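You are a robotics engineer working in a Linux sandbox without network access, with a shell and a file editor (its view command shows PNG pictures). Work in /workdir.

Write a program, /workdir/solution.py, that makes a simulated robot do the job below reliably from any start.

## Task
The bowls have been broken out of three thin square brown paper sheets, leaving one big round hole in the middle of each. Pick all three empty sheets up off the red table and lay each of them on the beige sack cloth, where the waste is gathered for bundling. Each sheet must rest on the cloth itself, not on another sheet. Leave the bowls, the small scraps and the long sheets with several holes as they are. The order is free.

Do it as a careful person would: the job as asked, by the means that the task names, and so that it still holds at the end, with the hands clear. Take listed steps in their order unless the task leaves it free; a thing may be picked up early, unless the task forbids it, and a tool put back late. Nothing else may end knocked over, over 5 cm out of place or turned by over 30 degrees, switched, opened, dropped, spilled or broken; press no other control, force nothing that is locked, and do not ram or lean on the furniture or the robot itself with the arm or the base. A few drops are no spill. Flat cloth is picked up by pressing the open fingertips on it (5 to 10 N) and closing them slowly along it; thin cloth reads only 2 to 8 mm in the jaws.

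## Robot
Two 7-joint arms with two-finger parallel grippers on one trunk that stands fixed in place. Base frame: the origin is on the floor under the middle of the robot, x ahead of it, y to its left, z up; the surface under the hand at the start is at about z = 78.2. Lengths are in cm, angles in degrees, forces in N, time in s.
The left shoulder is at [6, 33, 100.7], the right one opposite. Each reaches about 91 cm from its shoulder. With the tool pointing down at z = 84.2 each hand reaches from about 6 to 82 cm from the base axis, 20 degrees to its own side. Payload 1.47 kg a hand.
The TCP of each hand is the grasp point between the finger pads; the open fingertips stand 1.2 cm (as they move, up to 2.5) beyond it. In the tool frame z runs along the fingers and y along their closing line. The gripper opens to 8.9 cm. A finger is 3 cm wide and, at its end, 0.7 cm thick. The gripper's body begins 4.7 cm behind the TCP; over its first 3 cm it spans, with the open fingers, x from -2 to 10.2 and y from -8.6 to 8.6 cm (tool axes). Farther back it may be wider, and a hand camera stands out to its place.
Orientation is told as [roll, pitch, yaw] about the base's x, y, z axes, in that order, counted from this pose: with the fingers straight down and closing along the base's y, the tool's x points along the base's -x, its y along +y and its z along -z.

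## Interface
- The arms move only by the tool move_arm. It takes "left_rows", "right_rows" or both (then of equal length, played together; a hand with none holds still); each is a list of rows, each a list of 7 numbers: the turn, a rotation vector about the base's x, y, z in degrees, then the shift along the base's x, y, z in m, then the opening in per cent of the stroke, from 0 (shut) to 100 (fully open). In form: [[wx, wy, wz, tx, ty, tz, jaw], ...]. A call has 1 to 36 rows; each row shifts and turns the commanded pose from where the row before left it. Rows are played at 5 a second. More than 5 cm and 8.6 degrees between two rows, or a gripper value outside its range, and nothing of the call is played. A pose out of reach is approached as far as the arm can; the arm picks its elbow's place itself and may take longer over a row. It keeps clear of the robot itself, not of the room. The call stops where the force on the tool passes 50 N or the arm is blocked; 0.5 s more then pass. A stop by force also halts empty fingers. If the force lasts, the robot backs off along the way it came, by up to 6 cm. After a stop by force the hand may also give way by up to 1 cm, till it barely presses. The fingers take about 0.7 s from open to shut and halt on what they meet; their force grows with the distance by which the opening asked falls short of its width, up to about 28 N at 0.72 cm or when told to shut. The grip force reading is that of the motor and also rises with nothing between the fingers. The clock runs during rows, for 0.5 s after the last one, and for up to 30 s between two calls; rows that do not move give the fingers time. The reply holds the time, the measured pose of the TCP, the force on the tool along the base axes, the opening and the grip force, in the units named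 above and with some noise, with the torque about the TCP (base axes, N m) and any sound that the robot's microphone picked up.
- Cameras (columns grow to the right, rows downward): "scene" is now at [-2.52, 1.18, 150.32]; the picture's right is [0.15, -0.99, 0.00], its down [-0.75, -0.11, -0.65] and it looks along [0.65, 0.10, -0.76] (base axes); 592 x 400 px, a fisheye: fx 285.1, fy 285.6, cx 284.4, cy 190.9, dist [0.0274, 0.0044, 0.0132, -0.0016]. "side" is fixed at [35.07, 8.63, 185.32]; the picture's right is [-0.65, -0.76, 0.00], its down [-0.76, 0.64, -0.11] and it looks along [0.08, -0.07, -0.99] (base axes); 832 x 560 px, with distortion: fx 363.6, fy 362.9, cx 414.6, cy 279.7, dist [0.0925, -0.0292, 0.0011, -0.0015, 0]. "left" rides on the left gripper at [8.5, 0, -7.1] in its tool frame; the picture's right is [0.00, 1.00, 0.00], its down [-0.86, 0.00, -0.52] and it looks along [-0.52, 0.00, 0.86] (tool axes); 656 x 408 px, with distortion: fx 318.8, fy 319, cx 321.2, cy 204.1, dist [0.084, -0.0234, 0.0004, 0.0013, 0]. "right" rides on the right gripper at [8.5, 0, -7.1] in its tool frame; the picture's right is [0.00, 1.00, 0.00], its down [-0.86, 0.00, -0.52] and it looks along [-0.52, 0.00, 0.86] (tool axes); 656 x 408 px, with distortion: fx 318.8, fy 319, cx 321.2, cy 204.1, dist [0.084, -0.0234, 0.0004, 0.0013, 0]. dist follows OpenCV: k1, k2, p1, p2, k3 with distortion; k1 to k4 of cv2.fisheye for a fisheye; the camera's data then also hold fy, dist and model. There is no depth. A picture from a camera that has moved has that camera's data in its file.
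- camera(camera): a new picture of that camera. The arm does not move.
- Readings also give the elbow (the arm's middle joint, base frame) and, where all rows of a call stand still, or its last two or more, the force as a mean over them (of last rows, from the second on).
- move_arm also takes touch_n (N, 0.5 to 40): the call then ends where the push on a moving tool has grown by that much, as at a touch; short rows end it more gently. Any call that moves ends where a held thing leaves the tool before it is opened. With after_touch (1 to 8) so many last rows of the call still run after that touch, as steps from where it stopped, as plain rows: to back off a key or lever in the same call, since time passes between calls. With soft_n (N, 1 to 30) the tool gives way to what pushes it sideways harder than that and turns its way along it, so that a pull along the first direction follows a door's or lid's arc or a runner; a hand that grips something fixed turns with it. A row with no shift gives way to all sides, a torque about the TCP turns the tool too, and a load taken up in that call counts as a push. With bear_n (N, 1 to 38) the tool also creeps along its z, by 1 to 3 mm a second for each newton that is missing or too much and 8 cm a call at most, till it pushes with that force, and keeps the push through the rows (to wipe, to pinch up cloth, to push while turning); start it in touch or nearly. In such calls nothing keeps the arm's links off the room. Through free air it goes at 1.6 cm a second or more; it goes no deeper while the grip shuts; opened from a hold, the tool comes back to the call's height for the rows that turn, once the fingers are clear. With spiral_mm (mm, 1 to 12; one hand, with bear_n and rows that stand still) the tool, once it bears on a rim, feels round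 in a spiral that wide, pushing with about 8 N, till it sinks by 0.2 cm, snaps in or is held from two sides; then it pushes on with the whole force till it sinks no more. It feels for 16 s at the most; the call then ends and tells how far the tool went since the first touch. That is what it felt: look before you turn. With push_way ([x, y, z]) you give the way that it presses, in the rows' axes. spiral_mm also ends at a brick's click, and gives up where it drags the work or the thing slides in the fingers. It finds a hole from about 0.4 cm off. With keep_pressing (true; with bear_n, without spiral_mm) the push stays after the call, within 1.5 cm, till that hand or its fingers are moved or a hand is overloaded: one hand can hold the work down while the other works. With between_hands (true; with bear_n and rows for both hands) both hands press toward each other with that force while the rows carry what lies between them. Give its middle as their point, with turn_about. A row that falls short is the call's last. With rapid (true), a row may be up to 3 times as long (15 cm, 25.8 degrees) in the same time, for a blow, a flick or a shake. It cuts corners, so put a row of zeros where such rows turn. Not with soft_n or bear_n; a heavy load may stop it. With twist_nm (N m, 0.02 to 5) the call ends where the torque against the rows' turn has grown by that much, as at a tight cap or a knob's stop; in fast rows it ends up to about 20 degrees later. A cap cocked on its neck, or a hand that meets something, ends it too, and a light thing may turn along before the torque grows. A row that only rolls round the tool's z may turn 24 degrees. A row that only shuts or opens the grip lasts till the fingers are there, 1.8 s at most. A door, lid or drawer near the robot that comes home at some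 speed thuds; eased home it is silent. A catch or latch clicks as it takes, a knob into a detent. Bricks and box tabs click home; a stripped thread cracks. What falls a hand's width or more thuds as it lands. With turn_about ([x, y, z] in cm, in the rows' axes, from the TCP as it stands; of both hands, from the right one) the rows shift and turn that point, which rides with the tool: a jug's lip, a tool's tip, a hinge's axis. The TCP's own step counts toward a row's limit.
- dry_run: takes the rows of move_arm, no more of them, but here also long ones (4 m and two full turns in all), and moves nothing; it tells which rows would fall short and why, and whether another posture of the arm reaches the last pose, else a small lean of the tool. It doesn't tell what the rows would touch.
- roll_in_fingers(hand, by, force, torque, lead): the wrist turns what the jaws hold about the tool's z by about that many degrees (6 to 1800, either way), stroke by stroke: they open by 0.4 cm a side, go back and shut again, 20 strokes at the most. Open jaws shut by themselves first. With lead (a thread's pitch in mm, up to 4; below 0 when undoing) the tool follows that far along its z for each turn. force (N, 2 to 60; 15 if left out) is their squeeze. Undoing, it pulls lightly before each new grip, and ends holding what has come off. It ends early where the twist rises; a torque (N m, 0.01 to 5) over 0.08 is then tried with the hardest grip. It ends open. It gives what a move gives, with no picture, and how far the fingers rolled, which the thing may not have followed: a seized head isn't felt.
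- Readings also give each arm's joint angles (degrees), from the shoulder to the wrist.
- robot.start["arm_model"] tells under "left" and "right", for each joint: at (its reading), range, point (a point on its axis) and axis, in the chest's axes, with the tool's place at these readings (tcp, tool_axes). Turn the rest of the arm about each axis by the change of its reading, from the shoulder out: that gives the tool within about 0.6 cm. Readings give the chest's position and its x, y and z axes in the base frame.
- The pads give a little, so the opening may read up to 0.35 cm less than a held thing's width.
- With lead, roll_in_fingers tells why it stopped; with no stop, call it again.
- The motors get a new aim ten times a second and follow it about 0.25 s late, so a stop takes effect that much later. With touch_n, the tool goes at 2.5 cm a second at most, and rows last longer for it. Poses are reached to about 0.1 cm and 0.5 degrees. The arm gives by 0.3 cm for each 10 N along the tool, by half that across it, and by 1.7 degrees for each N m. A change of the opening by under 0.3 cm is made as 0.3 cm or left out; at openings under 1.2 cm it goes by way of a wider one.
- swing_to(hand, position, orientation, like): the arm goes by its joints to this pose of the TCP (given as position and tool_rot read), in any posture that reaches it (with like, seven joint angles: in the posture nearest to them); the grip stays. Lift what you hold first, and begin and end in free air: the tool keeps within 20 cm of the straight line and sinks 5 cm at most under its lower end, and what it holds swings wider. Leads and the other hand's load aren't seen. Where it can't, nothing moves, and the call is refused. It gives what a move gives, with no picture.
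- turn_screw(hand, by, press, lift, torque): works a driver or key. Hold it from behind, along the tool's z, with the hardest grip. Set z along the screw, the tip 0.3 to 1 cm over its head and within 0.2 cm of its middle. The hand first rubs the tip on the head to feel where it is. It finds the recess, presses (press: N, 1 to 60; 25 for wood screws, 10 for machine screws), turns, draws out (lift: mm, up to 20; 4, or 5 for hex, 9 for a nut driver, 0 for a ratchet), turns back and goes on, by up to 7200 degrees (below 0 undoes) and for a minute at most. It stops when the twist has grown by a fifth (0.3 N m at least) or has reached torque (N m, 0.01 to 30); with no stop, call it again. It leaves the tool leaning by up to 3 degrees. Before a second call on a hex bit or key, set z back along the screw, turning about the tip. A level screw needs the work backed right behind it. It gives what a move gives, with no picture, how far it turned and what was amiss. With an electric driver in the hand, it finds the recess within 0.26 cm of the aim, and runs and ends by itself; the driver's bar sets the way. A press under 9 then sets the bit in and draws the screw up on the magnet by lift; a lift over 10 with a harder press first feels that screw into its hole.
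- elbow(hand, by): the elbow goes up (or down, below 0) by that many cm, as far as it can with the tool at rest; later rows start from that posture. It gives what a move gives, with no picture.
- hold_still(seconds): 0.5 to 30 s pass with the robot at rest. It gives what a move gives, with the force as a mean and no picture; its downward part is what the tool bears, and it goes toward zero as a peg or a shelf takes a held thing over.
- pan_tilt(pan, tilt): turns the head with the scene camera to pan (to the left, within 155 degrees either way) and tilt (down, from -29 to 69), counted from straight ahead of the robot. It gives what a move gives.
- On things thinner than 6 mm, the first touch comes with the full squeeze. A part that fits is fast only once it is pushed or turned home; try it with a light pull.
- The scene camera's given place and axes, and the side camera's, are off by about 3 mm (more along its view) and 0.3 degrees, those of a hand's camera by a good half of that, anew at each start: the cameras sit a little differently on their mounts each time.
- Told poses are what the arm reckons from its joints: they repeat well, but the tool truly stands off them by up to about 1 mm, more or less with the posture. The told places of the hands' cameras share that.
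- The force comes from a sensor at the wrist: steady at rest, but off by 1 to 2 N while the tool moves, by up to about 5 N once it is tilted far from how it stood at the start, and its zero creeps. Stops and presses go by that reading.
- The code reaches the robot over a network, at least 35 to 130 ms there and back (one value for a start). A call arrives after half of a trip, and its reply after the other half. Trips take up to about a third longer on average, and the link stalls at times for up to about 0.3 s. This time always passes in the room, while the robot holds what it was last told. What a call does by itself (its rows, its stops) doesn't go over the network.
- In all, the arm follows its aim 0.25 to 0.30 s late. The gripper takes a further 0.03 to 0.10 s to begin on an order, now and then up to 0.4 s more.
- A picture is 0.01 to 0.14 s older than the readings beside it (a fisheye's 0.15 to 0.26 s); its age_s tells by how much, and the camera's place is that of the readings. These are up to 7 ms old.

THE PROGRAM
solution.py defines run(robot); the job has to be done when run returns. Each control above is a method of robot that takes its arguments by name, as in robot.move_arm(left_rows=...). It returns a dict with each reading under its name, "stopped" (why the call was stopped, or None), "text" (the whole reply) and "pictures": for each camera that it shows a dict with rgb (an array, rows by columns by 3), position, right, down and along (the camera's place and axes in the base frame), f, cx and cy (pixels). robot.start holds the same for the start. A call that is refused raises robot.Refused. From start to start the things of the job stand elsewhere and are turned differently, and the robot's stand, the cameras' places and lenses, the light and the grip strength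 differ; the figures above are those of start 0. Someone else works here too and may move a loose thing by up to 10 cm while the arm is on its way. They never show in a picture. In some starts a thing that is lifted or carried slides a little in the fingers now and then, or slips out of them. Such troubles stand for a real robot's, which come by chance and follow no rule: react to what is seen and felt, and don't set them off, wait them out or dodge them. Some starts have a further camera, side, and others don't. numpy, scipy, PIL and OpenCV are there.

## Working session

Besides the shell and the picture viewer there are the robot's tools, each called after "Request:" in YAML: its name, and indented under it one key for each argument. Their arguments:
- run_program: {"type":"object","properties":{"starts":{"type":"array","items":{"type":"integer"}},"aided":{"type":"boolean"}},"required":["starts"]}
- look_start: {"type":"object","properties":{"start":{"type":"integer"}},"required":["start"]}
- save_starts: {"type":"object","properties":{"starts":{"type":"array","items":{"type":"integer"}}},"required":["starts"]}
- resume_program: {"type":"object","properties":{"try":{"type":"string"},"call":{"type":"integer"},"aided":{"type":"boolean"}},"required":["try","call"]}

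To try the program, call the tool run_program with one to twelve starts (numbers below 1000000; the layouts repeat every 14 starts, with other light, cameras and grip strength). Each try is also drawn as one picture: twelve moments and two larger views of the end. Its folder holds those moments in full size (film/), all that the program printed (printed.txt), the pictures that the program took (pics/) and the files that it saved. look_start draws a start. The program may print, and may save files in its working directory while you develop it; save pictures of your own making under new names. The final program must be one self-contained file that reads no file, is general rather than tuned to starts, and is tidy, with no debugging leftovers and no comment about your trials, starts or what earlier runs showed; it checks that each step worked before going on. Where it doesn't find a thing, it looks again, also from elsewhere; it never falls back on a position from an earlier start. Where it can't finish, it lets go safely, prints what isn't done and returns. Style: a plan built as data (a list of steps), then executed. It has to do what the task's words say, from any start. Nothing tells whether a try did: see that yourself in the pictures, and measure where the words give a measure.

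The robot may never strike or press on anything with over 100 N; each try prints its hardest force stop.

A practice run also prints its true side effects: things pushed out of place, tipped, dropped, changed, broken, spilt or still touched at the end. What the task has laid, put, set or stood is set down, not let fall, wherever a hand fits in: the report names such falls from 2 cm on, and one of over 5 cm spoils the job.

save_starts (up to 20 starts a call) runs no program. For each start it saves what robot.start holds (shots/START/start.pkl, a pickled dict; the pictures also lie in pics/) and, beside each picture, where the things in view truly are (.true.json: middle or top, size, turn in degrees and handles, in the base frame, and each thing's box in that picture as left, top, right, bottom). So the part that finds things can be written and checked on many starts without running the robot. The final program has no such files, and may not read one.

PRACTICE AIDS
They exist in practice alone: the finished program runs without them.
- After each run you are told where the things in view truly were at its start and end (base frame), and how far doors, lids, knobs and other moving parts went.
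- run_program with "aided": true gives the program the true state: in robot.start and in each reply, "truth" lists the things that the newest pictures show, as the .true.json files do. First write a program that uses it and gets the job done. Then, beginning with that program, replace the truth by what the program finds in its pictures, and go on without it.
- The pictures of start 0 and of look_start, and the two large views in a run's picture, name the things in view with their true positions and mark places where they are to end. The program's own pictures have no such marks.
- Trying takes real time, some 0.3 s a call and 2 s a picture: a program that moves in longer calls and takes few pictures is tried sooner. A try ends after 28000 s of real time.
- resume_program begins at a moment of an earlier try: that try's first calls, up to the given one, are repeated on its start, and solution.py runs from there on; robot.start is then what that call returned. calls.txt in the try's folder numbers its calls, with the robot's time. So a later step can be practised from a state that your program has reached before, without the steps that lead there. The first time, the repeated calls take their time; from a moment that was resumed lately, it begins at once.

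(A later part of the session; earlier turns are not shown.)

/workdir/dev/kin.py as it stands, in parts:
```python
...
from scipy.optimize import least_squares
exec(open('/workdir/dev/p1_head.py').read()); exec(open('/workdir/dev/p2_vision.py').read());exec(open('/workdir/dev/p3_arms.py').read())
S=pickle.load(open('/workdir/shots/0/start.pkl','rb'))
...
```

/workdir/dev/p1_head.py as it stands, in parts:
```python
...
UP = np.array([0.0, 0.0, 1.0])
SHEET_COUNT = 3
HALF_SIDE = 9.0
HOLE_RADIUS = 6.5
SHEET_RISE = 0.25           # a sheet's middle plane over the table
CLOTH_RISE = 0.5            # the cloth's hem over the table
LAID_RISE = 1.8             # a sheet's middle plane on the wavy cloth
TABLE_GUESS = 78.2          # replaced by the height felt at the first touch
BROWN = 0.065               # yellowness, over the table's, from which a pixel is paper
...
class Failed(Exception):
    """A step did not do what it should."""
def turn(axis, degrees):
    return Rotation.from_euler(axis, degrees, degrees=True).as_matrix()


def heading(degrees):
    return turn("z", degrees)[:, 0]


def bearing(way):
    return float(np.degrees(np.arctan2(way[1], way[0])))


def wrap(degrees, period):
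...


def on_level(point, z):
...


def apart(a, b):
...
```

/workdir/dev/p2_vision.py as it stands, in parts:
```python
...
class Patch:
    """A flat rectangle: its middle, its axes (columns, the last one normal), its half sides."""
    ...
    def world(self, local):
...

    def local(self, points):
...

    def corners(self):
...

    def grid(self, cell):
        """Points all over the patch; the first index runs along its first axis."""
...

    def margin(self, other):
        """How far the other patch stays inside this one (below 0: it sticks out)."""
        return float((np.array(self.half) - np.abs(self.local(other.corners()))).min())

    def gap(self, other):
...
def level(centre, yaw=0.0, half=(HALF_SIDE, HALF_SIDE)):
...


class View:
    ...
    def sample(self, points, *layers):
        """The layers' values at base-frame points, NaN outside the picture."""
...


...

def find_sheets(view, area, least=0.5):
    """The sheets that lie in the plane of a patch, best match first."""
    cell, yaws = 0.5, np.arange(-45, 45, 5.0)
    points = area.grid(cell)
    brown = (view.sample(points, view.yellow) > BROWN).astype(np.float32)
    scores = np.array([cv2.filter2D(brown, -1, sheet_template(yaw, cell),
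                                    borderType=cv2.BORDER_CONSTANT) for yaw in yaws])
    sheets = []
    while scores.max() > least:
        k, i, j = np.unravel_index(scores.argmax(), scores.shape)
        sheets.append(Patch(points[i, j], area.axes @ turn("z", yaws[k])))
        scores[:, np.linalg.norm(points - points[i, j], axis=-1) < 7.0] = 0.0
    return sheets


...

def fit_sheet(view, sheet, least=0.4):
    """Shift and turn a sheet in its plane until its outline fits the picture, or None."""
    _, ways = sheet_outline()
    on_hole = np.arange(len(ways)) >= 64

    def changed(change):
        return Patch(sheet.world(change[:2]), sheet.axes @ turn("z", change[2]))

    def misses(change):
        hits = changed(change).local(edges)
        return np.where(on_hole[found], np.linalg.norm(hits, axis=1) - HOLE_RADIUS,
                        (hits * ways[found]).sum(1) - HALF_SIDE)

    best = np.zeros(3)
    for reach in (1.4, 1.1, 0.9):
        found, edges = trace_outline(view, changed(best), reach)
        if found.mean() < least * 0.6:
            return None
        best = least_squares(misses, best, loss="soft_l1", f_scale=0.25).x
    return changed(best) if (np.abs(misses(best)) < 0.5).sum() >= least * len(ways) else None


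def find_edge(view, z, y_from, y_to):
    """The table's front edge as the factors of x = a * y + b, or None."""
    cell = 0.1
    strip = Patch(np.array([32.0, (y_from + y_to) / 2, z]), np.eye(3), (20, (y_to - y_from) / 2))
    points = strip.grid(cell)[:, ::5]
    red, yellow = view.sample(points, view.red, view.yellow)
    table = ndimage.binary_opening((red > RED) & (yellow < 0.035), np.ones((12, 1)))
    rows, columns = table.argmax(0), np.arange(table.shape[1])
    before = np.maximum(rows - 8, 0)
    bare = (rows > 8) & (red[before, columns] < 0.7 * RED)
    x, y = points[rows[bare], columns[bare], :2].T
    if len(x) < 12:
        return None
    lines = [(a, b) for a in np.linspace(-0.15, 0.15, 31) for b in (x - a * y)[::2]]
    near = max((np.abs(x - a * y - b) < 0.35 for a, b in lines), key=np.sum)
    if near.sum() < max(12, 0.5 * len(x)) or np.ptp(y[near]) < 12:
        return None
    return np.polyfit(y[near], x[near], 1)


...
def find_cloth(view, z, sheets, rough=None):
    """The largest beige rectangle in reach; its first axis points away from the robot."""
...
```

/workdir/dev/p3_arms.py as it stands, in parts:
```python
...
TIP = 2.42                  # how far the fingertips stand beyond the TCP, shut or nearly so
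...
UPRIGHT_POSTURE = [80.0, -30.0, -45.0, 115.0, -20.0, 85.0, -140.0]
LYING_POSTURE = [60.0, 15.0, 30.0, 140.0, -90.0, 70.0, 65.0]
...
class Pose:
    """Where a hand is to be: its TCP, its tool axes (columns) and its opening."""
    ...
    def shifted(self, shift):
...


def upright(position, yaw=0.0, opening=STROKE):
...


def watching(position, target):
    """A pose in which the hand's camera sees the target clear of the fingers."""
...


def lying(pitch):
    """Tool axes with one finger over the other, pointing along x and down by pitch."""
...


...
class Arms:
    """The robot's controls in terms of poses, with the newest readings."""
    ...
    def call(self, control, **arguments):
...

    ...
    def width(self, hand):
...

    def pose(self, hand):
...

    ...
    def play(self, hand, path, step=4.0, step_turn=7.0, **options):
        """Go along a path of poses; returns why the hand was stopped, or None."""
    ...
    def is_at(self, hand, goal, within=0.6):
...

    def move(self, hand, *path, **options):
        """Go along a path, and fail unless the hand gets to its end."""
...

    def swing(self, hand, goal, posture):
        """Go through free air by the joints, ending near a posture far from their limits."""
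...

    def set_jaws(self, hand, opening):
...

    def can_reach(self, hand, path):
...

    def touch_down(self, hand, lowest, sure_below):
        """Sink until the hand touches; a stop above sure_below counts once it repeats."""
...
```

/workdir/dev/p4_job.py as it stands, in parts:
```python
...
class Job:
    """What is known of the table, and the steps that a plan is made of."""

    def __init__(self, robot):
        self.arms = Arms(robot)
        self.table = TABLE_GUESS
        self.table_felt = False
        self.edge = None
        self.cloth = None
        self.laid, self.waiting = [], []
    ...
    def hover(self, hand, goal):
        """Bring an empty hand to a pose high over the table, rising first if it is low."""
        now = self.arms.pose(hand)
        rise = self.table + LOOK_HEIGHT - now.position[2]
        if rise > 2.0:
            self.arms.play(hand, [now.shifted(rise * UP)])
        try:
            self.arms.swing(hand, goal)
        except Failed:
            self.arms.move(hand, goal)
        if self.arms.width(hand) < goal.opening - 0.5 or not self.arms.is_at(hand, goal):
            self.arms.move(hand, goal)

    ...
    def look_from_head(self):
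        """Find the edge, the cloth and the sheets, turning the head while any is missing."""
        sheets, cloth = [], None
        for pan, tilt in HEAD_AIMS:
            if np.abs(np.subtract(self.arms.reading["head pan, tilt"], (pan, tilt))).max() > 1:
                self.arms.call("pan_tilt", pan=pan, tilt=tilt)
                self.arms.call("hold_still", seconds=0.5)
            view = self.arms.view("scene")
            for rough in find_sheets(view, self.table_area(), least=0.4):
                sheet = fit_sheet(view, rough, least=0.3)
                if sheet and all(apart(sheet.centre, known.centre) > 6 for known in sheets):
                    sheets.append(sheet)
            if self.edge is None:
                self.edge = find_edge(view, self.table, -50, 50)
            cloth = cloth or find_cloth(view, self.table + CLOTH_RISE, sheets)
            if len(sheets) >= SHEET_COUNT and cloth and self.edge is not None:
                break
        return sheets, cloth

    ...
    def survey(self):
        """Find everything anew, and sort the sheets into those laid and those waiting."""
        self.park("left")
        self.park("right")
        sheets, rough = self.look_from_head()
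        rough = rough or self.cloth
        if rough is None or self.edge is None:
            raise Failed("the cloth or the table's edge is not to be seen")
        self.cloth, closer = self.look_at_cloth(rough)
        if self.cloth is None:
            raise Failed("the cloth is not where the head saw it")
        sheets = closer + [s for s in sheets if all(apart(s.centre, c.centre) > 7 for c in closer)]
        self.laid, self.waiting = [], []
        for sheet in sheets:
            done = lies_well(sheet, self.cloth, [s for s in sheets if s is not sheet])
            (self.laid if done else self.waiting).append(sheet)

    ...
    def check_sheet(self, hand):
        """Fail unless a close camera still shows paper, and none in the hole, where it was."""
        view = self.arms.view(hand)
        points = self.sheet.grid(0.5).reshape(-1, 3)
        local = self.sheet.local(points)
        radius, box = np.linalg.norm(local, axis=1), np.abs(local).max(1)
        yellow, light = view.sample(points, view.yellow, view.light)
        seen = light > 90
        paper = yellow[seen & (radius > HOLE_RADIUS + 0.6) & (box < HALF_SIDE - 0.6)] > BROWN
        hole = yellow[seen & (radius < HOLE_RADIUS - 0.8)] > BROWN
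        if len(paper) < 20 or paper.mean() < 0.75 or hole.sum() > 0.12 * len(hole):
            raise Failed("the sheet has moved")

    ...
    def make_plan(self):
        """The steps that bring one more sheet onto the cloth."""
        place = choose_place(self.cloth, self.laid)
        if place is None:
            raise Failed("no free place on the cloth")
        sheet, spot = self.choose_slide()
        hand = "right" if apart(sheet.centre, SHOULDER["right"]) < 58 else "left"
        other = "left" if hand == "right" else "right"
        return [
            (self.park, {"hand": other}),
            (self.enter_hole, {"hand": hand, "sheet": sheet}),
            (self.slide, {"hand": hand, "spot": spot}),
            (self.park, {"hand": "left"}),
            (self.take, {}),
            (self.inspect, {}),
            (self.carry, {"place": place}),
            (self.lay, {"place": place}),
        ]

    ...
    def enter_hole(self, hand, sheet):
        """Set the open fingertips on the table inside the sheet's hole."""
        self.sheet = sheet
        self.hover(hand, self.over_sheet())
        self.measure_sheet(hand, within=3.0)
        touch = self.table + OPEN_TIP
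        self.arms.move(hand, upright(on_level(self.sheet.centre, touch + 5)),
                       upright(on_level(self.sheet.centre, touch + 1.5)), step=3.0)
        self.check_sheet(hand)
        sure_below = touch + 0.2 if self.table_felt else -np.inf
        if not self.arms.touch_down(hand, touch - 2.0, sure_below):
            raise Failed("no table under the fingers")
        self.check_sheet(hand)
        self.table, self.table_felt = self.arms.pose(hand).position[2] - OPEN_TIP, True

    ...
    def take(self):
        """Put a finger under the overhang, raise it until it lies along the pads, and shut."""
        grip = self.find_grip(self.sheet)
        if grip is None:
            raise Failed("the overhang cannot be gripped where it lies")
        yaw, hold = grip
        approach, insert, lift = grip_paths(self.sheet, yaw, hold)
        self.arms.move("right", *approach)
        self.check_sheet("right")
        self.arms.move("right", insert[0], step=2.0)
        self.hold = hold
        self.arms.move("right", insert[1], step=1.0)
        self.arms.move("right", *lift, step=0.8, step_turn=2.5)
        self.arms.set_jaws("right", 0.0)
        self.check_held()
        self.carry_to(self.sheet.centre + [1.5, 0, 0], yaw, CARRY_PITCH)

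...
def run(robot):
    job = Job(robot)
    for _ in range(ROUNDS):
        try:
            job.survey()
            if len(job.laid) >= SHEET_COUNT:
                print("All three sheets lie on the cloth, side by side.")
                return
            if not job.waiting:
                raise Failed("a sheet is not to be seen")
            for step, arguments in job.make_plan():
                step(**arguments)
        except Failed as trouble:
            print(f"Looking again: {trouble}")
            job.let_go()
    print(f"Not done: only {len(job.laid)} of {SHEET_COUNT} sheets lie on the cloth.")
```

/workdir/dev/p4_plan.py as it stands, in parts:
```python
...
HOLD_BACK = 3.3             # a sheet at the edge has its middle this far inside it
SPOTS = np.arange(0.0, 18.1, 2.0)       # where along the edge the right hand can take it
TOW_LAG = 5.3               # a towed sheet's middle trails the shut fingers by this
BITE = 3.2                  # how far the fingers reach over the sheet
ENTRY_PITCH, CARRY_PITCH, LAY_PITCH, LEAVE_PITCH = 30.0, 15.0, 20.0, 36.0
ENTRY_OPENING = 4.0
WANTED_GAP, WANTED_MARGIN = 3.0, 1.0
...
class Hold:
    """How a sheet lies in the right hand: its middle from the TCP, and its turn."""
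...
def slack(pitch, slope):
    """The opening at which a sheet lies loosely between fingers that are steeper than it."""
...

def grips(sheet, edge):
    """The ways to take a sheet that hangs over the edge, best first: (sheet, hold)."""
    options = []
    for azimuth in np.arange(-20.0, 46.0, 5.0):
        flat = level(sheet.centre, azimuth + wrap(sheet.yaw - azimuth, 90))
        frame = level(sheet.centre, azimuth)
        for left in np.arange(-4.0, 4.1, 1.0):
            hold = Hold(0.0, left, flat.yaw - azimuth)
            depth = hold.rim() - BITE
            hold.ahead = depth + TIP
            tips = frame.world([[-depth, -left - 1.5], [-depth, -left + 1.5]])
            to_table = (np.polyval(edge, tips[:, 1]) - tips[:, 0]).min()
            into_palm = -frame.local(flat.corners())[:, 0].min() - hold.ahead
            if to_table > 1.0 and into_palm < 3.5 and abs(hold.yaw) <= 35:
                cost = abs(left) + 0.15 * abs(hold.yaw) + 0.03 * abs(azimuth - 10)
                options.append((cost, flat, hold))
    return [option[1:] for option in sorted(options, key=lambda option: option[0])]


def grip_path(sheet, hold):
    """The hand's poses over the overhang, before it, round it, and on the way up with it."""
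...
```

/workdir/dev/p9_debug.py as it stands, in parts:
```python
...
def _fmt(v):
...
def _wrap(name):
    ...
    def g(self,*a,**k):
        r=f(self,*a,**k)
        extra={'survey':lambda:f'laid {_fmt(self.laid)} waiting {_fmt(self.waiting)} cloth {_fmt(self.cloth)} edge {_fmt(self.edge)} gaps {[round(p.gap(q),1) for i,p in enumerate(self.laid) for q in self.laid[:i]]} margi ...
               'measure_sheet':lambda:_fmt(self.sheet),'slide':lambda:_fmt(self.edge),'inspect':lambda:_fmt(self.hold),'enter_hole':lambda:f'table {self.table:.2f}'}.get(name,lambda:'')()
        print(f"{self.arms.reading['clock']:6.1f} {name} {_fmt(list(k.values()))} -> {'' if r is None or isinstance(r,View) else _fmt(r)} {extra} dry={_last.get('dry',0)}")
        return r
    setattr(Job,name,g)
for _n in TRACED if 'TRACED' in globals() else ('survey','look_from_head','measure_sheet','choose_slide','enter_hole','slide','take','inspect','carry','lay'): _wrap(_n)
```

```bash
cd /workdir/dev; python3 - <<'E'
p=open('p4_plan.py').read()
p=p.replace("SPOTS = np.arange(0.0, 18.1, 2.0)       # where along the edge the right hand can take it\n","SPOTS = np.arange(2.0, 20.1, 2.0)       # where along the edge the right hand can take it\nBEST_SPOT = 12.0\n")
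p=p.replace("np.arange(-20.0, 46.0, 5.0)","np.arange(0.0, 46.0, 5.0)").replace("0.03 * abs(azimuth - 10)","0.05 * abs(azimuth - 25)")
p+='''

def crowding(sheet, route, obstacles):
    """How much nearer than it should, and than at first, a sheet passes things on a route."""
    stops = [sheet.centre, *route]
    places = [level(place, sheet.yaw) for a, b in zip(stops, stops[1:])
              for place in np.linspace(a, b, 12)]
    return sum(max(0.0, min(2.0, sheet.gap(thing)) - min(place.gap(thing) for place in places))
               for thing in obstacles)


def choose_slide(sheets, edge, obstacles):
    """The sheet with the shortest clear route to a spot on the edge, and that route."""
    options = []
    for sheet in sheets:
        x, y, z = sheet.centre
        others = obstacles + [other for other in sheets if other is not sheet]
        for along in SPOTS:
            spot = np.array([np.polyval(edge, along) + HOLD_BACK, along, z])
            for bends in ([], [[spot[0] + 2, y, z]], [[max(x, spot[0] + 8), along, z]]):
                route = [*np.array(bends), spot]
                length = sum(map(apart, [sheet.centre, *route], route)) + 10 * len(bends)
                cost = length + 1.5 * abs(along - BEST_SPOT) + 40 * crowding(sheet, route, others)
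                options.append((cost, sheet, route))
    return min(options, key=lambda option: option[0])[1:]


def lies_well(sheet, cloth, others):
    return cloth.margin(sheet) > -2.0 and all(sheet.gap(other) > 0.0 for other in others)


def choose_place(cloth, laid):
    """A free place in a quarter of the cloth, the far ones first so that the hand has room."""
    inset = np.array(cloth.half) - HALF_SIDE - WANTED_MARGIN
    inset = np.minimum(inset, HALF_SIDE + WANTED_GAP)
    nudges = [np.array([a, b]) for a in np.arange(-2, 6.1, 0.5) for b in np.arange(-3, 4.1, 0.5)]

    def room(place):
        gap = min((place.gap(sheet) for sheet in laid), default=np.inf)
        return min(gap / WANTED_GAP, (cloth.margin(place) + 2) / (WANTED_MARGIN + 2), 1.0)

    options = []
    for rank, quarter in enumerate([(1, -1), (-1, -1), (-1, 1), (1, 1)]):
        for nudge in nudges:
            place = Patch(cloth.world((inset - nudge) * quarter), cloth.axes)
            score = min(room(place), 0.5) * 10 + room(place) - 0.6 * rank
            options.append((score - 0.01 * np.abs(nudge).sum(), place))
    place = max(options, key=lambda option: option[0])[1]
    return place if room(place) > 0.2 else None
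'''
open('p4_plan.py','w').write(p)
E
cat > p5_job.py <<'E'


# ---------------------------------------------------------------------------- doing

PARK = {"left": upright([18, 60, 108]), "right": upright([18, -60, 108])}
HEAD_AIMS = [(-6, 48), (14, 48), (-28, 45), (-6, 62)]
RIGHT_SHOULDER = np.array([6.0, -33.0])
LOOK_HEIGHT = 19.0          # of the TCP over the table, to measure one sheet
CARRY_HEIGHT = 4.2          # of the sheet's far side over the table
LAY_CREEP = 1.0             # a sheet slides this far forward as the jaws open
ROUNDS = 7


class Job:
    """What is known of the table, and the steps that a plan is made of."""

    def __init__(self, robot):
        self.arms = Arms(robot)
        self.table = TABLE_GUESS
        self.table_felt = False
        self.edge = None
        self.cloth = None
        self.laid, self.waiting = [], []
        self.sheet = None       # the one being worked on, as last measured
        self.hold = None        # set while it is between the fingers

    # -- looking

    def hover(self, hand, goal, posture=UPRIGHT_POSTURE):
        """Bring an empty hand to a pose high over the table, rising first if it is low."""
        now = self.arms.pose(hand)
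        rise = self.table + LOOK_HEIGHT - 4.0 - now.position[2]
        if rise > 0 or abs(now.opening - goal.opening) > 0.3:
            self.arms.play(hand, [Pose(now.position + max(rise, 0) * UP, now.axes, goal.opening)])
        try:
            self.arms.swing(hand, goal, posture)
        except Failed:
            self.arms.move(hand, goal)

    def park(self, hand):
        if not self.arms.is_at(hand, PARK[hand]):
            self.hover(hand, PARK[hand])

    def look_from_head(self):
        """Find the edge, the cloth and the sheets, turning the head while any is missing."""
        sheets, cloth = [], None
        area = level([62.0, 0.0, self.table + SHEET_RISE], half=(48, 78))
        for pan, tilt in HEAD_AIMS:
            if np.abs(np.subtract(self.arms.reading["head pan, tilt"], (pan, tilt))).max() > 1:
                self.arms.call("pan_tilt", pan=pan, tilt=tilt)
                self.arms.call("hold_still", seconds=0.5)
            view = self.arms.view("scene")
            for sheet in measure_sheets(view, area):
                if all(apart(sheet.centre, known.centre) > 6 for known in sheets):
                    sheets.append(sheet)
            if self.edge is None:
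                self.edge = find_edge(view, self.table, -50, 50)
            cloth = cloth or find_cloth(view, self.table + CLOTH_RISE, sheets)
            if len(sheets) >= SHEET_COUNT and cloth and self.edge is not None:
                break
        return sheets, cloth

    def resting(self, view, sheet):
        """Move a sheet along the line of sight to the height that the cloth gives it."""
        share = np.mean(self.cloth.depth(sheet.grid(3.0)) > 0)
        z = self.table + SHEET_RISE + min(1.0, 1.5 * share) * (LAID_RISE - SHEET_RISE)
        sight = sheet.centre - view.position
        return level(view.position + sight * (z - view.position[2]) / sight[2], sheet.yaw)

    def look_at_cloth(self, rough):
        """Measure the cloth with the right hand's camera; returns the sheets on and near it."""
        for back, height in ((27, 40), (32, 34)):
            out = rough.centre[:2] - [back, 0] - RIGHT_SHOULDER
            spot = RIGHT_SHOULDER + out * min(1.0, 52 / np.linalg.norm(out))
            self.hover("right", upright(on_level(spot, self.table + height)))
            view = self.arms.view("right")
            area = level(on_level(rough.centre, self.table + LAID_RISE), half=(42, 45))
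            sheets = measure_sheets(view, area)
            cloth = find_cloth(view, self.table + CLOTH_RISE, sheets, rough)
            if cloth:
                self.cloth = cloth
                return [self.resting(view, sheet) for sheet in sheets]
        raise Failed("the cloth is not where the head saw it")

    def survey(self):
        """Find everything anew, and sort the sheets into those laid and those waiting."""
        self.park("left")
        self.park("right")
        sheets, rough = self.look_from_head()
        rough = rough or self.cloth
        if rough is None or self.edge is None:
            raise Failed("the cloth or the table's edge is not to be seen")
        closer = self.look_at_cloth(rough)
        sheets = closer + [s for s in sheets if all(apart(s.centre, c.centre) > 7 for c in closer)]
        self.laid, self.waiting = [], []
        for sheet in sheets:
            done = lies_well(sheet, self.cloth, [s for s in sheets if s is not sheet])
            (self.laid if done else self.waiting).append(sheet)

    def look_down(self, hand, expected):
        """Measure the sheet from above, and the table's edge if that is near."""
        self.hover(hand, upright(on_level(expected + [2, 0, 0], self.table + LOOK_HEIGHT)))
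        view = self.arms.view(hand)
        area = level(on_level(expected, self.table + SHEET_RISE), half=(24, 24))
        found = [s for s in measure_sheets(view, area) if apart(s.centre, expected) < 4.0]
        if not found:
            raise Failed("the sheet is not where it should be")
        self.sheet, y = found[0], expected[1]
        edge = find_edge(view, self.table, y - 25, y + 25)
        if edge is not None and abs(np.polyval(edge - self.edge, y)) < 2.0:
            self.edge = self.edge + [0, np.polyval(edge - self.edge, y)]

    def check_sheet(self, hand):
        """Fail unless a close camera still shows paper, and none in the hole, where it was."""
        view = self.arms.view(hand)
        points = self.sheet.grid(0.5).reshape(-1, 3)
        radius = np.linalg.norm(self.sheet.local(points), axis=1)
        yellow, light = view.sample(points, view.yellow, view.light)
        seen = light > 90
        paper = yellow[seen & (radius > HOLE_RADIUS + 0.6) & (self.sheet.depth(points) > 0.6)]
        hole = yellow[seen & (radius < HOLE_RADIUS - 0.8)]
        if len(paper) < 20 or np.mean(paper > BROWN) < 0.75 or sum(hole > BROWN) > 0.12 * len(hole):
            raise Failed("the sheet has moved")

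    # -- planning

    def make_plan(self):
        """The steps that bring one more sheet onto the cloth."""
        place = choose_place(self.cloth, self.laid)
        if place is None:
            raise Failed("no free place on the cloth")
        sheet, route = choose_slide(self.waiting, self.edge, [self.cloth])
        hand = "right" if apart(sheet.centre, RIGHT_SHOULDER) < 58 else "left"
        return [
            (self.park, {"hand": "left" if hand == "right" else "right"}),
            (self.look_down, {"hand": hand, "expected": sheet.centre}),
            *[(self.tow, {"hand": hand, "goal": goal}) for goal in route],
            (self.trim_overhang, {"hand": hand}),
            (self.park, {"hand": "left"}),
            (self.take, {}),
            (self.carry, {"place": place}),
            (self.inspect, {}),
            (self.lay, {"place": place}),
        ]

    # -- steps

    def tow(self, hand, goal):
        """Set the shut fingers in the hole, narrow side first, and draw the sheet along."""
        course = bearing(goal - self.sheet.centre)
        way, yaw = heading(course), wrap(course + 60, 180) - 60
        start, touch = self.sheet.centre + 2.0 * way, self.table + TIP
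        self.arms.move(hand, upright(on_level(start, touch + 6), yaw, 0.0),
                       upright(on_level(start, touch + 1.2), yaw, 0.0), step=3.0)
        self.check_sheet(hand)
        if not self.arms.touch_down(hand, touch - 2.0, touch + 0.2 if self.table_felt else 0.0):
            raise Failed("no table under the fingers")
        z = self.arms.pose(hand).position[2]
        if not self.table_felt:
            self.table, self.table_felt = z - TIP, True
        elif z > touch + 0.4:
            raise Failed("the fingers stand on something")
        path = [upright(on_level(p, z - 0.05), yaw, 0.0) for p in (start, goal + TOW_LAG * way)]
        self.arms.play(hand, path, touch_n=15.0)
        end = self.arms.pose(hand)
        self.arms.play(hand, [end.shifted(0.2 * UP - way), end.shifted(4 * UP - 2 * way)], step=1.5)
        self.look_down(hand, end.position - TOW_LAG * way)

    def trim_overhang(self, hand):
        """See that the sheet hangs over far enough to be gripped, and not so far that it tips."""
        for _ in range(3):
            x, y, z = self.sheet.centre
            along = np.clip(y, SPOTS[0], SPOTS[-1])
            spot = np.array([np.polyval(self.edge, along) + HOLD_BACK, along, z])
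            if abs(x - spot[0]) < 0.9 and abs(y - along) < 1.5:
                return
            self.tow(hand, spot)
        raise Failed("the sheet does not come to rest at the edge")

    def take(self):
        """Put a finger under the overhang, raise it until it lies along the pads, and shut."""
        ready = on_level([self.sheet.centre[0] + 3, 8.0], self.table + LOOK_HEIGHT)
        self.hover("right", Pose(ready, turn("z", 15) @ lying(ENTRY_PITCH), ENTRY_OPENING),
                   LYING_POSTURE)
        for sheet, hold in grips(self.sheet, self.edge)[:40]:
            above, before, entry, *lift = grip_path(sheet, hold)
            spare = before.shifted(-1.0 * before.axes[:, 2])
            if self.arms.can_reach("right", [above, spare, entry, lift[-1]]):
                break
        else:
            raise Failed("the overhang cannot be gripped where it lies")
        self.arms.move("right", above)
        self.check_sheet("right")
        self.arms.move("right", before, step=2.0)
        self.hold = hold
        self.arms.move("right", entry, step=1.0)
        self.arms.move("right", *lift, step=0.8, step_turn=2.5)
        self.arms.set_jaws("right", 0.0)
        self.bring(level(sheet.centre + [2, 0, 0], sheet.yaw))

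    def carrying(self, place, slope):
        return self.hold.tool(place, self.table + CARRY_HEIGHT, slope)

    def bring(self, place, slope=CARRY_PITCH):
        self.arms.move("right", self.carrying(place, slope), step=2.5, step_turn=5.0)

    def carry(self, place):
        """Take the sheet low over the bare table, and from there over its place."""
        self.bring(level([np.polyval(self.edge, 0.0) + 17, 0.0, 0.0], self.hold.yaw))
        self.bring(place, LAY_PITCH)

    def inspect(self):
        """Measure with the left hand's camera how the sheet lies in the fingers by now."""
        tool = self.arms.pose("right")
        expected, plane = self.hold.sheet(tool), Hold(0.0, 0.0, 0.0).sheet(tool)
        for eye in ([56.0, 26.0], [46.0, 18.0]):
            self.hover("left", watching(on_level(eye, self.table + 36), expected.centre))
            area = Patch(expected.centre, plane.axes, (20, 20))
            for sheet in measure_sheets(self.arms.view("left"), area):
                if apart(sheet.centre, expected.centre) < 6:
                    self.hold = Hold(*plane.local(sheet.centre),
                                     wrap(bearing(plane.axes.T @ sheet.axes[:, 0]), 90))
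                    return
        raise Failed("the sheet is not to be seen in the hand")

    def lay(self, place):
        """Set the far side down, lower the near side on the lower finger, and draw it out."""
        hold, far = self.hold, self.table + 1.0
        place = level(place.centre - LAY_CREEP * heading(place.yaw), place.yaw)
        self.bring(place, LAY_PITCH)
        self.arms.move("right", hold.tool(place, far, LAY_PITCH), step=0.7)
        lowering = [hold.tool(place, far, slope, pitch, slack(pitch, slope))
                    for slope, pitch in ((14, 29), (9, LEAVE_PITCH))]
        self.arms.set_jaws("right", slack(LAY_PITCH, LAY_PITCH))
        self.hold = None
        self.arms.play("right", lowering, step=0.7, step_turn=2.5)
        tip = TIP * np.sin(np.radians(LEAVE_PITCH)) + lowering[-1].opening / 2
        self.arms.touch_down("right", self.table + tip, self.table + tip + 1.5)
        low, back = self.arms.pose("right").shifted(0.3 * UP), -heading(place.yaw - hold.yaw)
        clear = low.shifted(5.0 * back + 1.2 * UP)
        self.arms.play("right", [low, clear], step=0.6)
        self.arms.play("right", [clear.shifted(3 * back + 12 * UP)])

    def let_go(self):
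        """After a failed step: leave no sheet in the air, and lift the hands clear."""
        if self.hold and self.arms.opening["right"] == 0 and self.arms.width("right") > 0.02:
            sheet = self.hold.sheet(self.arms.pose("right"))
            try:
                self.lay(level(sheet.centre + LAY_CREEP * heading(sheet.yaw), sheet.yaw))
            except Failed as trouble:
                print(f"While setting the sheet down: {trouble}")
        if self.hold:
            self.hold = None
            self.arms.set_jaws("right", ENTRY_OPENING)
            now = self.arms.pose("right")
            self.arms.play("right", [now.shifted(-5 * now.axes[:, 2])], step=1.5)


def run(robot):
    job = Job(robot)
    for _ in range(ROUNDS):
        try:
            job.survey()
            if len(job.laid) >= SHEET_COUNT:
                print("All three sheets lie on the cloth, side by side.")
                return
            if not job.waiting:
                raise Failed("a sheet is not to be seen")
            for step, arguments in job.make_plan():
                step(**arguments)
        except Failed as trouble:
            print(f"Looking again: {trouble}")
            job.let_go()
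    print(f"Not done: only {len(job.laid)} of {SHEET_COUNT} sheets lie on the cloth.")
E
python3 - <<'E'
p=open('/workdir/dev/p2_vision.py').read()
p=p.replace('''    def margin(self, other):
        """How far the other patch stays inside this one (below 0: it sticks out)."""
        return float((np.array(self.half) - np.abs(self.local(other.corners()))).min())
''','''    def depth(self, points):
        """How far inside the outline points lie (below 0: outside)."""
        return (np.array(self.half) - np.abs(self.local(points))).min(-1)

    def margin(self, other):
        """How far the other patch stays inside this one (below 0: it sticks out)."""
        return float(self.depth(other.corners()).min())
''')
p=p.replace('''def find_edge(''','''def measure_sheets(view, area):
    fits = [fit_sheet(view, sheet) for sheet in find_sheets(view, area)]
    return [sheet for sheet in fits if sheet]


def find_edge(''').replace("def find_sheets(view, area, least=0.5)","def find_sheets(view, area, least=0.4)").replace("def fit_sheet(view, sheet, least=0.4)","def fit_sheet(view, sheet, least=0.3)")
open('/workdir/dev/p2_vision.py','w').write(p)
p=open('/workdir/dev/p9_debug.py').read()
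p=p.replace("'measure_sheet':lambda:_fmt(self.sheet),'slide':lambda:_fmt(self.edge),'inspect':lambda:_fmt(self.hold),'enter_hole':lambda:f'table {self.table:.2f}'","'look_down':lambda:f'{_fmt(self.sheet)} edge {np.polyval(self.edge,10):.2f} table {self.table:.2f}','inspect':lambda:_fmt(self.hold)+_fmt(self.hold.sheet(self.arms.pose('right'))),'take':lambda:_fmt(self.hold)+f\" az {bearing(self.arms.pose('right').axes[:,2]):.0f} w {self.arms.width('right')}\",'carry':lambda:f\"w {self.arms.width('right')}\"")
p=p.replace("('survey','look_from_head','measure_sheet','choose_slide','enter_hole','slide','take','inspect','carry','lay')","('survey','look_from_head','look_down','tow','take','inspect','carry','lay')")
p=p.replace("        r=f(self,*a,**k)\n","        r=f(self,*a,**k)\n        if name=='look_from_head': return r\n")
p+='''
_run=run
def run(robot):
    import sys,io
    _run(robot)
    print('.'*3000 if False else '',end='')
'''
open('/workdir/dev/p9_debug.py','w').write(p.split('\n_run=run')[0]+'\n')
E
rm p4_job.py; cat > build.sh <<'E'
#!/bin/sh
cd /workdir/dev
P="p1_head.py p2_vision.py p3_arms.py p4_plan.py p5_job.py"
if [ "$1" = final ]; then cat $P > ../solution.py
else cat $P p9_debug.py $2 > ../solution.py; fi
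python3 -c "import ast;ast.parse(open('/workdir/solution.py').read())"
E
./build.sh; python3 -m pyflakes ../solution.py 2>/dev/null | head
```

```text
(no output)
```

Request:
run_program:
  starts: [0,1]
  aided: true

```text
start 0: the program ran to its end; ended at 179 s after 102 calls; force stops 0; side effects: none; picture: runs/013_start0/film.png
truly, at the start (base frame, cm): pressed paper sheet middle [36.5, 29.0, 78.5], turned -10.0 degrees; sack cloth middle [80.7, -20.9, 79.0], its own corners [[69.3, 10.0, 78.3], [54.2, -34.8, 78.5], [91.3, -52.5, 79.4], [107.5, -4.9, 78.8]], 94% lying open; pressed paper sheet middle [37.7, 7.7, 78.4], turned -177.0 degrees; pressed paper sheet middle [40.8, -17.6, 78.5], turned 107.0 degrees; paper offcut middle [61.3, 26.8, 78.7], turned -89.0 degrees; paper offcut middle [60.2, 32.3, 78.5], turned -90.0 degrees; paper offcut middle [64.6, 24.4, 78.5], turned -86.0 degrees; long paper trimming middle [63.6, 31.0, 79.2], its own corners [[56.8, 36.6, 79.0], [60.0, 32.0, 79.6], [71.0, 26.0, 78.5], [57.9, 37.5, 78.9]], 100% lying open; paper offcut middle [65.1, 28.7, 78.7], turned -90.0 degrees; paper offcut middle [62.4, 33.0, 78.7], turned -90.0 degrees; paper offcut middle [63.4, 32.4, 78.9], turned -89.0 degrees; paper offcut middle [62.0, 36.6, 80.9], turned -99.0 degrees; paper offcut middle [61.6, 37.9, 78.4], turned -90.0 degrees; paper offcut middle [70.4, 31.3, 80.6], turned -90.0 degrees; long paper trimming middle [74.6, 37.7, 81.6], its own corners [[73.2, 44.4, 80.7], [70.4, 33.7, 81.7], [76.2, 32.4, 82.0], [75.9, 41.2, 81.4]], 100% lying open; foil paper bowl middle [70.9, 41.2, 79.9], turned -60.0 degrees
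truly, at the end (base frame, cm): pressed paper sheet middle [36.5, 29.0, 78.5], turned -10.0 degrees; sack cloth middle [80.5, -21.0, 78.8], its own corners [[69.3, 10.0, 78.3], [53.6, -35.3, 78.5], [91.1, -52.6, 78.8], [107.6, -4.8, 78.8]], 96% lying open; pressed paper sheet middle [89.1, -36.6, 79.5], turned 160.0 degrees; pressed paper sheet middle [40.8, -17.6, 78.5], turned 107.0 degrees; paper offcut middle [60.2, 32.3, 78.5], turned -90.0 degrees; paper offcut middle [61.3, 26.8, 78.7], turned -89.0 degrees; paper offcut middle [62.4, 33.0, 78.7], turned -90.0 degrees; long paper trimming middle [63.6, 31.0, 79.2], its own corners [[56.8, 36.6, 79.0], [60.0, 32.0, 79.6], [71.0, 26.0, 78.5], [57.9, 37.5, 78.9]], 100% lying open; paper offcut middle [62.0, 36.6, 80.9], turned -99.0 degrees; paper offcut middle [63.4, 32.4, 78.9], turned -89.0 degrees; paper offcut middle [65.1, 28.7, 78.7], turned -90.0 degrees; paper offcut middle [64.6, 24.4, 78.5], turned -86.0 degrees; paper offcut middle [61.6, 37.9, 78.4], turned -90.0 degrees; paper offcut middle [70.4, 31.3, 80.6], turned -90.0 degrees; foil paper bowl middle [70.9, 41.2, 79.9], turned -60.0 degrees; large carrier bag middle [42.5, -70.7, 78.2], its own corners [[30.5, -55.0, 78.2], [30.5, -87.0, 78.2], [54.5, -87.0, 78.2], [54.5, -55.0, 78.4]], 100% lying open
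truly, parts that move: kitchen scale tare button slides from 0 (shut) to 2 (open) mm: -0 at the start, -0 to -0 on the way, -0 at the end
here: out of reach
      . 144.5 l [36.47, 27.66, 93.28] [-0.1, 0.3, -70.5] F[-0.7, -0.2, -0.1] w8.87 q[113, -107, -52, 141, -69, 127, -175]  
      . 147.3 lS [18.09, 60.05, 108.0] [-0.1, 0.0, -0.1] F[-0.8, -0.8, 0.3] w8.87 q[47, -88, -35, 122, -52, 133, -175]  
      . 150.3 rS [53.8, -20.7, 118.19] [-0.1, 0.2, 0.1] F[0.2, 0.6, 0.0] w8.87 q[38, 10, -28, 70, 4, 101, -169]  
 150.3 survey [] ->  laid [] waiting [P(87.8,-35.8,80.0 y-33 t0) P(36.1,29.4,78.5 y-10 t0) P(40.6,-17.5,78.5 y16 t0)] cloth P(80.2,-20.3,78.7 y-21 t0 h20.0,24.7) edge [-0.0, 29.43] gaps [] margins [] dry=1
      . 153.6 rS [18.01, -60.01, 108.04] [0.0, 0.1, 0.0] F[0.4, 0.0, 0.2] w8.87 q[47, -88, -35, 122, -52, 133, -175]  
      . 155.5 lS [38.21, 29.38, 97.16] [0.4, 0.0, 0.0] F[-0.6, -0.2, 0.0] w8.87 q[76, -56, -53, 140, -42, 84, -134]  
 155.5 look_down [left [36.15, 29.4, 78.45]] ->  P(36.3,29.2,78.5 y-10 t0) edge 29.41 table 78.20 dry=1
      . 159.2 l [36.55, 27.87, 90.05] [-0.3, 0.0, -69.9] F[-0.5, -0.8, 0.0] w2.31 q[113, -116, -54, 144, -76, 131, -175]  
      . 160.5 l [36.46, 27.76, 89.95] [-0.3, 0.0, -70.4] F[-0.3, -0.2, 0.0] w0.0 q[113, -116, -54, 145, -76, 131, -176]  
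Looking again: the left hand did not get there: out of reach
      . 161.8 l [36.49, 27.73, 93.24] [-0.3, 0.4, -70.5] F[-0.7, -0.4, 0.1] w8.87 q[113, -107, -52, 141, -69, 127, -175]  
      . 164.6 lS [18.09, 59.96, 107.95] [-0.2, -0.1, 0.1] F[-0.8, -0.2, -0.1] w8.87 q[47, -89, -35, 122, -52, 133, -175]  
      . 168.4 rS [53.57, -20.77, 118.27] [0.1, -0.1, -0.2] F[0.3, -0.1, -0.3] w8.87 q[42, 9, -32, 72, 5, 101, -169]  
 168.4 survey [] ->  laid [] waiting [P(88.1,-36.0,80.0 y-32 t0) P(36.2,29.4,78.5 y-10 t0) P(40.6,-17.5,78.5 y16 t0)] cloth P(80.4,-20.6,78.7 y-21 t0 h20.1,24.9) edge [-0.0, 29.43] gaps [] margins [] dry=1
      . 172.4 rS [17.99, -59.97, 108.07] [0.0, -0.2, 0.0] F[0.1, -0.1, 0.4] w8.87 q[47, -88, -35, 122, -52, 133, -175]  
      . 174.9 lS [38.13, 29.37, 97.28] [-0.2, 0.0, -0.1] F[-0.7, -0.6, -0.2] w8.87 q[76, -56, -53, 140, -41, 84, -135]  
 174.9 look_down [left [36.17, 29.39, 78.45]] ->  P(36.3,29.2,78.5 y-10 t0) edge 29.41 table 78.20 dry=1
      . 177.8 l [36.57, 27.85, 89.92] [0.3, 0.0, -69.9] F[-0.5, -0.1, -0.2] w2.41 q[113, -116, -54, 145, -76, 131, -176]  
      . 178.6 l [36.56, 27.86, 89.92] [0.3, 0.1, -69.9] F[-0.6, 0.0, -0.3] w0.0 q[113, -116, -54, 145, -76, 131, -175]  
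Looking again: the left hand did not get there: out of reach
Not done: only 0 of 3 sheets lie on the cloth.

start 1: the program ran to its end; ended at 173 s after 104 calls; force stops 0; side effects: none; picture: runs/013_start1/film.png
truly, at the start (base frame, cm): pressed paper sheet middle [33.8, 31.7, 78.5], turned 104.0 degrees; sack cloth middle [75.7, -25.9, 79.0], its own corners [[64.3, 5.0, 78.3], [49.2, -39.8, 78.5], [86.3, -57.5, 79.4], [102.5, -9.9, 78.8]], 94% lying open; pressed paper sheet middle [33.0, 2.6, 78.4], turned -79.0 degrees; pressed paper sheet middle [35.4, -47.0, 78.5], turned -60.0 degrees; paper offcut middle [56.3, 21.8, 78.7], turned -89.0 degrees; paper offcut middle [59.6, 19.4, 78.5], turned -86.0 degrees; paper offcut middle [60.1, 23.7, 78.7], turned -90.0 degrees; long paper trimming middle [58.6, 26.0, 79.2], its own corners [[51.8, 31.6, 79.0], [55.0, 27.0, 79.6], [66.0, 21.0, 78.5], [52.9, 32.5, 78.9]], 100% lying open; paper offcut middle [55.2, 27.3, 78.5], turned -90.0 degrees; paper offcut middle [58.4, 27.4, 78.9], turned -89.0 degrees; paper offcut middle [57.4, 28.0, 78.7], turned -90.0 degrees; paper offcut middle [65.4, 26.3, 80.6], turned -90.0 degrees; paper offcut middle [57.0, 31.6, 80.9], turned -99.0 degrees; paper offcut middle [56.6, 32.9, 78.4], turned -90.0 degrees; long paper trimming middle [69.6, 32.7, 81.6], its own corners [[68.2, 39.4, 80.7], [65.4, 28.7, 81.7], [71.2, 27.4, 82.0], [70.9, 36.2, 81.4]], 100% lying open; foil paper bowl middle [65.9, 36.2, 79.9], turned -60.0 degrees
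truly, at the end (base frame, cm): pressed paper sheet middle [33.8, 31.7, 78.5], turned 104.0 degrees; sack cloth middle [75.5, -25.9, 78.9], its own corners [[64.4, 5.1, 78.3], [48.7, -40.3, 78.5], [86.1, -57.5, 78.9], [102.6, -9.8, 78.8]], 96% lying open; pressed paper sheet middle [82.2, -41.2, 79.8], turned -109.0 degrees; pressed paper sheet middle [35.4, -47.0, 78.5], turned -60.0 degrees; paper offcut middle [55.2, 27.3, 78.5], turned -90.0 degrees; paper offcut middle [57.0, 31.6, 80.9], turned -99.0 degrees; paper offcut middle [57.4, 28.0, 78.7], turned -90.0 degrees; paper offcut middle [56.3, 21.8, 78.7], turned -89.0 degrees; paper offcut middle [56.6, 32.9, 78.4], turned -90.0 degrees; long paper trimming middle [58.6, 26.0, 79.2], its own corners [[51.8, 31.6, 79.0], [55.0, 27.0, 79.6], [66.0, 21.0, 78.5], [52.9, 32.5, 78.9]], 100% lying open; paper offcut middle [58.4, 27.4, 78.9], turned -89.0 degrees; paper offcut middle [60.1, 23.7, 78.7], turned -90.0 degrees; paper offcut middle [59.6, 19.4, 78.5], turned -86.0 degrees; paper offcut middle [65.4, 26.3, 80.6], turned -90.0 degrees; foil paper bowl middle [65.9, 36.2, 79.9], turned -60.0 degrees; long paper trimming middle [69.6, 32.7, 81.6], its own corners [[68.2, 39.4, 80.7], [65.4, 28.7, 81.7], [71.2, 27.4, 82.0], [70.9, 36.2, 81.4]], 100% lying open
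truly, parts that move: kitchen scale tare button slides from 0 (shut) to 2 (open) mm: -0 at the start, -0 to -0 on the way, -0 at the end
d did not get there: out of reach
      . 140.8 l [34.05, 30.44, 93.29] [0.1, 0.4, -68.4] F[0.3, 0.2, 0.3] w8.84 q[107, -109, -49, 146, -66, 129, -175]  
      . 143.6 lS [18.07, 59.99, 108.01] [-0.1, 0.0, 0.1] F[0.5, 0.2, 0.2] w8.84 q[47, -88, -35, 122, -52, 133, -175]  
      . 146.1 rS [49.93, -26.22, 118.27] [-0.1, 0.1, -0.2] F[-0.1, 0.5, -0.1] w8.89 q[99, -15, -75, 83, -15, 101, -159]  
 146.1 survey [] ->  laid [P(81.0,-40.8,80.0 y-23 t0)] waiting [P(34.2,32.2,78.5 y15 t0) P(35.8,-47.3,78.5 y29 t0)] cloth P(75.2,-25.6,78.7 y-20 t0 h20.0,24.8) edge [0.0, 24.22] gaps [] margins [-0.1] dry=3
      . 148.9 rS [18.02, -59.96, 108.01] [-0.1, 0.0, -0.2] F[0.1, 0.1, -0.2] w8.89 q[47, -88, -35, 122, -52, 133, -175]  
      . 151.5 lS [36.15, 32.22, 97.29] [-0.1, 0.2, 0.1] F[0.2, 0.2, 0.6] w8.84 q[61, -53, -46, 144, -35, 81, -144]  
 151.5 look_down [left [34.17, 32.16, 78.48]] ->  P(33.5,31.6,78.5 y15 t0) edge 24.22 table 78.23 dry=3
      . 154.4 l [34.14, 30.5, 90.52] [-0.1, -0.2, -67.7] F[0.1, 0.1, 0.6] w2.76 q[106, -116, -53, 149, -71, 131, -175]  
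      . 155.9 l [34.11, 30.38, 90.46] [0.0, -0.1, -67.7] F[0.3, 0.2, 0.4] w0.0 q[106, -116, -53, 149, -71, 131, -175]  
Looking again: the left hand did not get there: out of reach
      . 156.7 l [34.09, 30.39, 93.3] [-0.1, 0.1, -67.9] F[0.4, 0.2, 0.7] w8.79 q[106, -109, -50, 145, -66, 128, -175]  
      . 159.4 lS [18.07, 59.96, 107.96] [-0.2, 0.0, -0.3] F[0.2, 0.2, 0.5] w8.84 q[47, -88, -35, 122, -52, 133, -176]  
      . 162.7 rS [49.8, -26.28, 118.19] [0.1, 0.2, 0.1] F[0.2, 0.2, -0.1] w8.89 q[98, -16, -74, 84, -15, 101, -159]  
 162.7 survey [] ->  laid [P(80.9,-40.8,80.0 y-23 t0)] waiting [P(34.2,32.1,78.5 y15 t0) P(35.8,-47.3,78.5 y29 t0)] cloth P(75.1,-25.8,78.7 y-20 t0 h20.0,24.8) edge [0.0, 24.22] gaps [] margins [-0.1] dry=3
      . 166.2 rS [18.05, -59.95, 107.95] [0.1, -0.1, 0.0] F[0.0, 0.0, 0.0] w8.89 q[47, -88, -35, 122, -52, 133, -175]  
      . 168.8 lS [36.21, 32.13, 97.26] [0.0, 0.0, 0.1] F[0.2, 0.2, 0.5] w8.84 q[61, -53, -46, 144, -36, 80, -144]  
 168.8 look_down [left [34.16, 32.14, 78.48]] ->  P(33.6,31.6,78.5 y15 t0) edge 24.22 table 78.23 dry=3
      . 171.7 l [34.13, 30.56, 90.6] [-0.1, -0.1, -67.5] F[0.3, 0.2, 0.2] w2.73 q[106, -116, -52, 148, -71, 131, -175]  
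      . 173.0 l [34.02, 30.5, 90.59] [0.0, -0.1, -68.0] F[0.0, 0.3, 0.4] w0.0 q[106, -116, -52, 149, -71, 131, -175]  
Looking again: the left hand did not get there: out of reach
Not done: only 1 of 3 sheets lie on the cloth.
```

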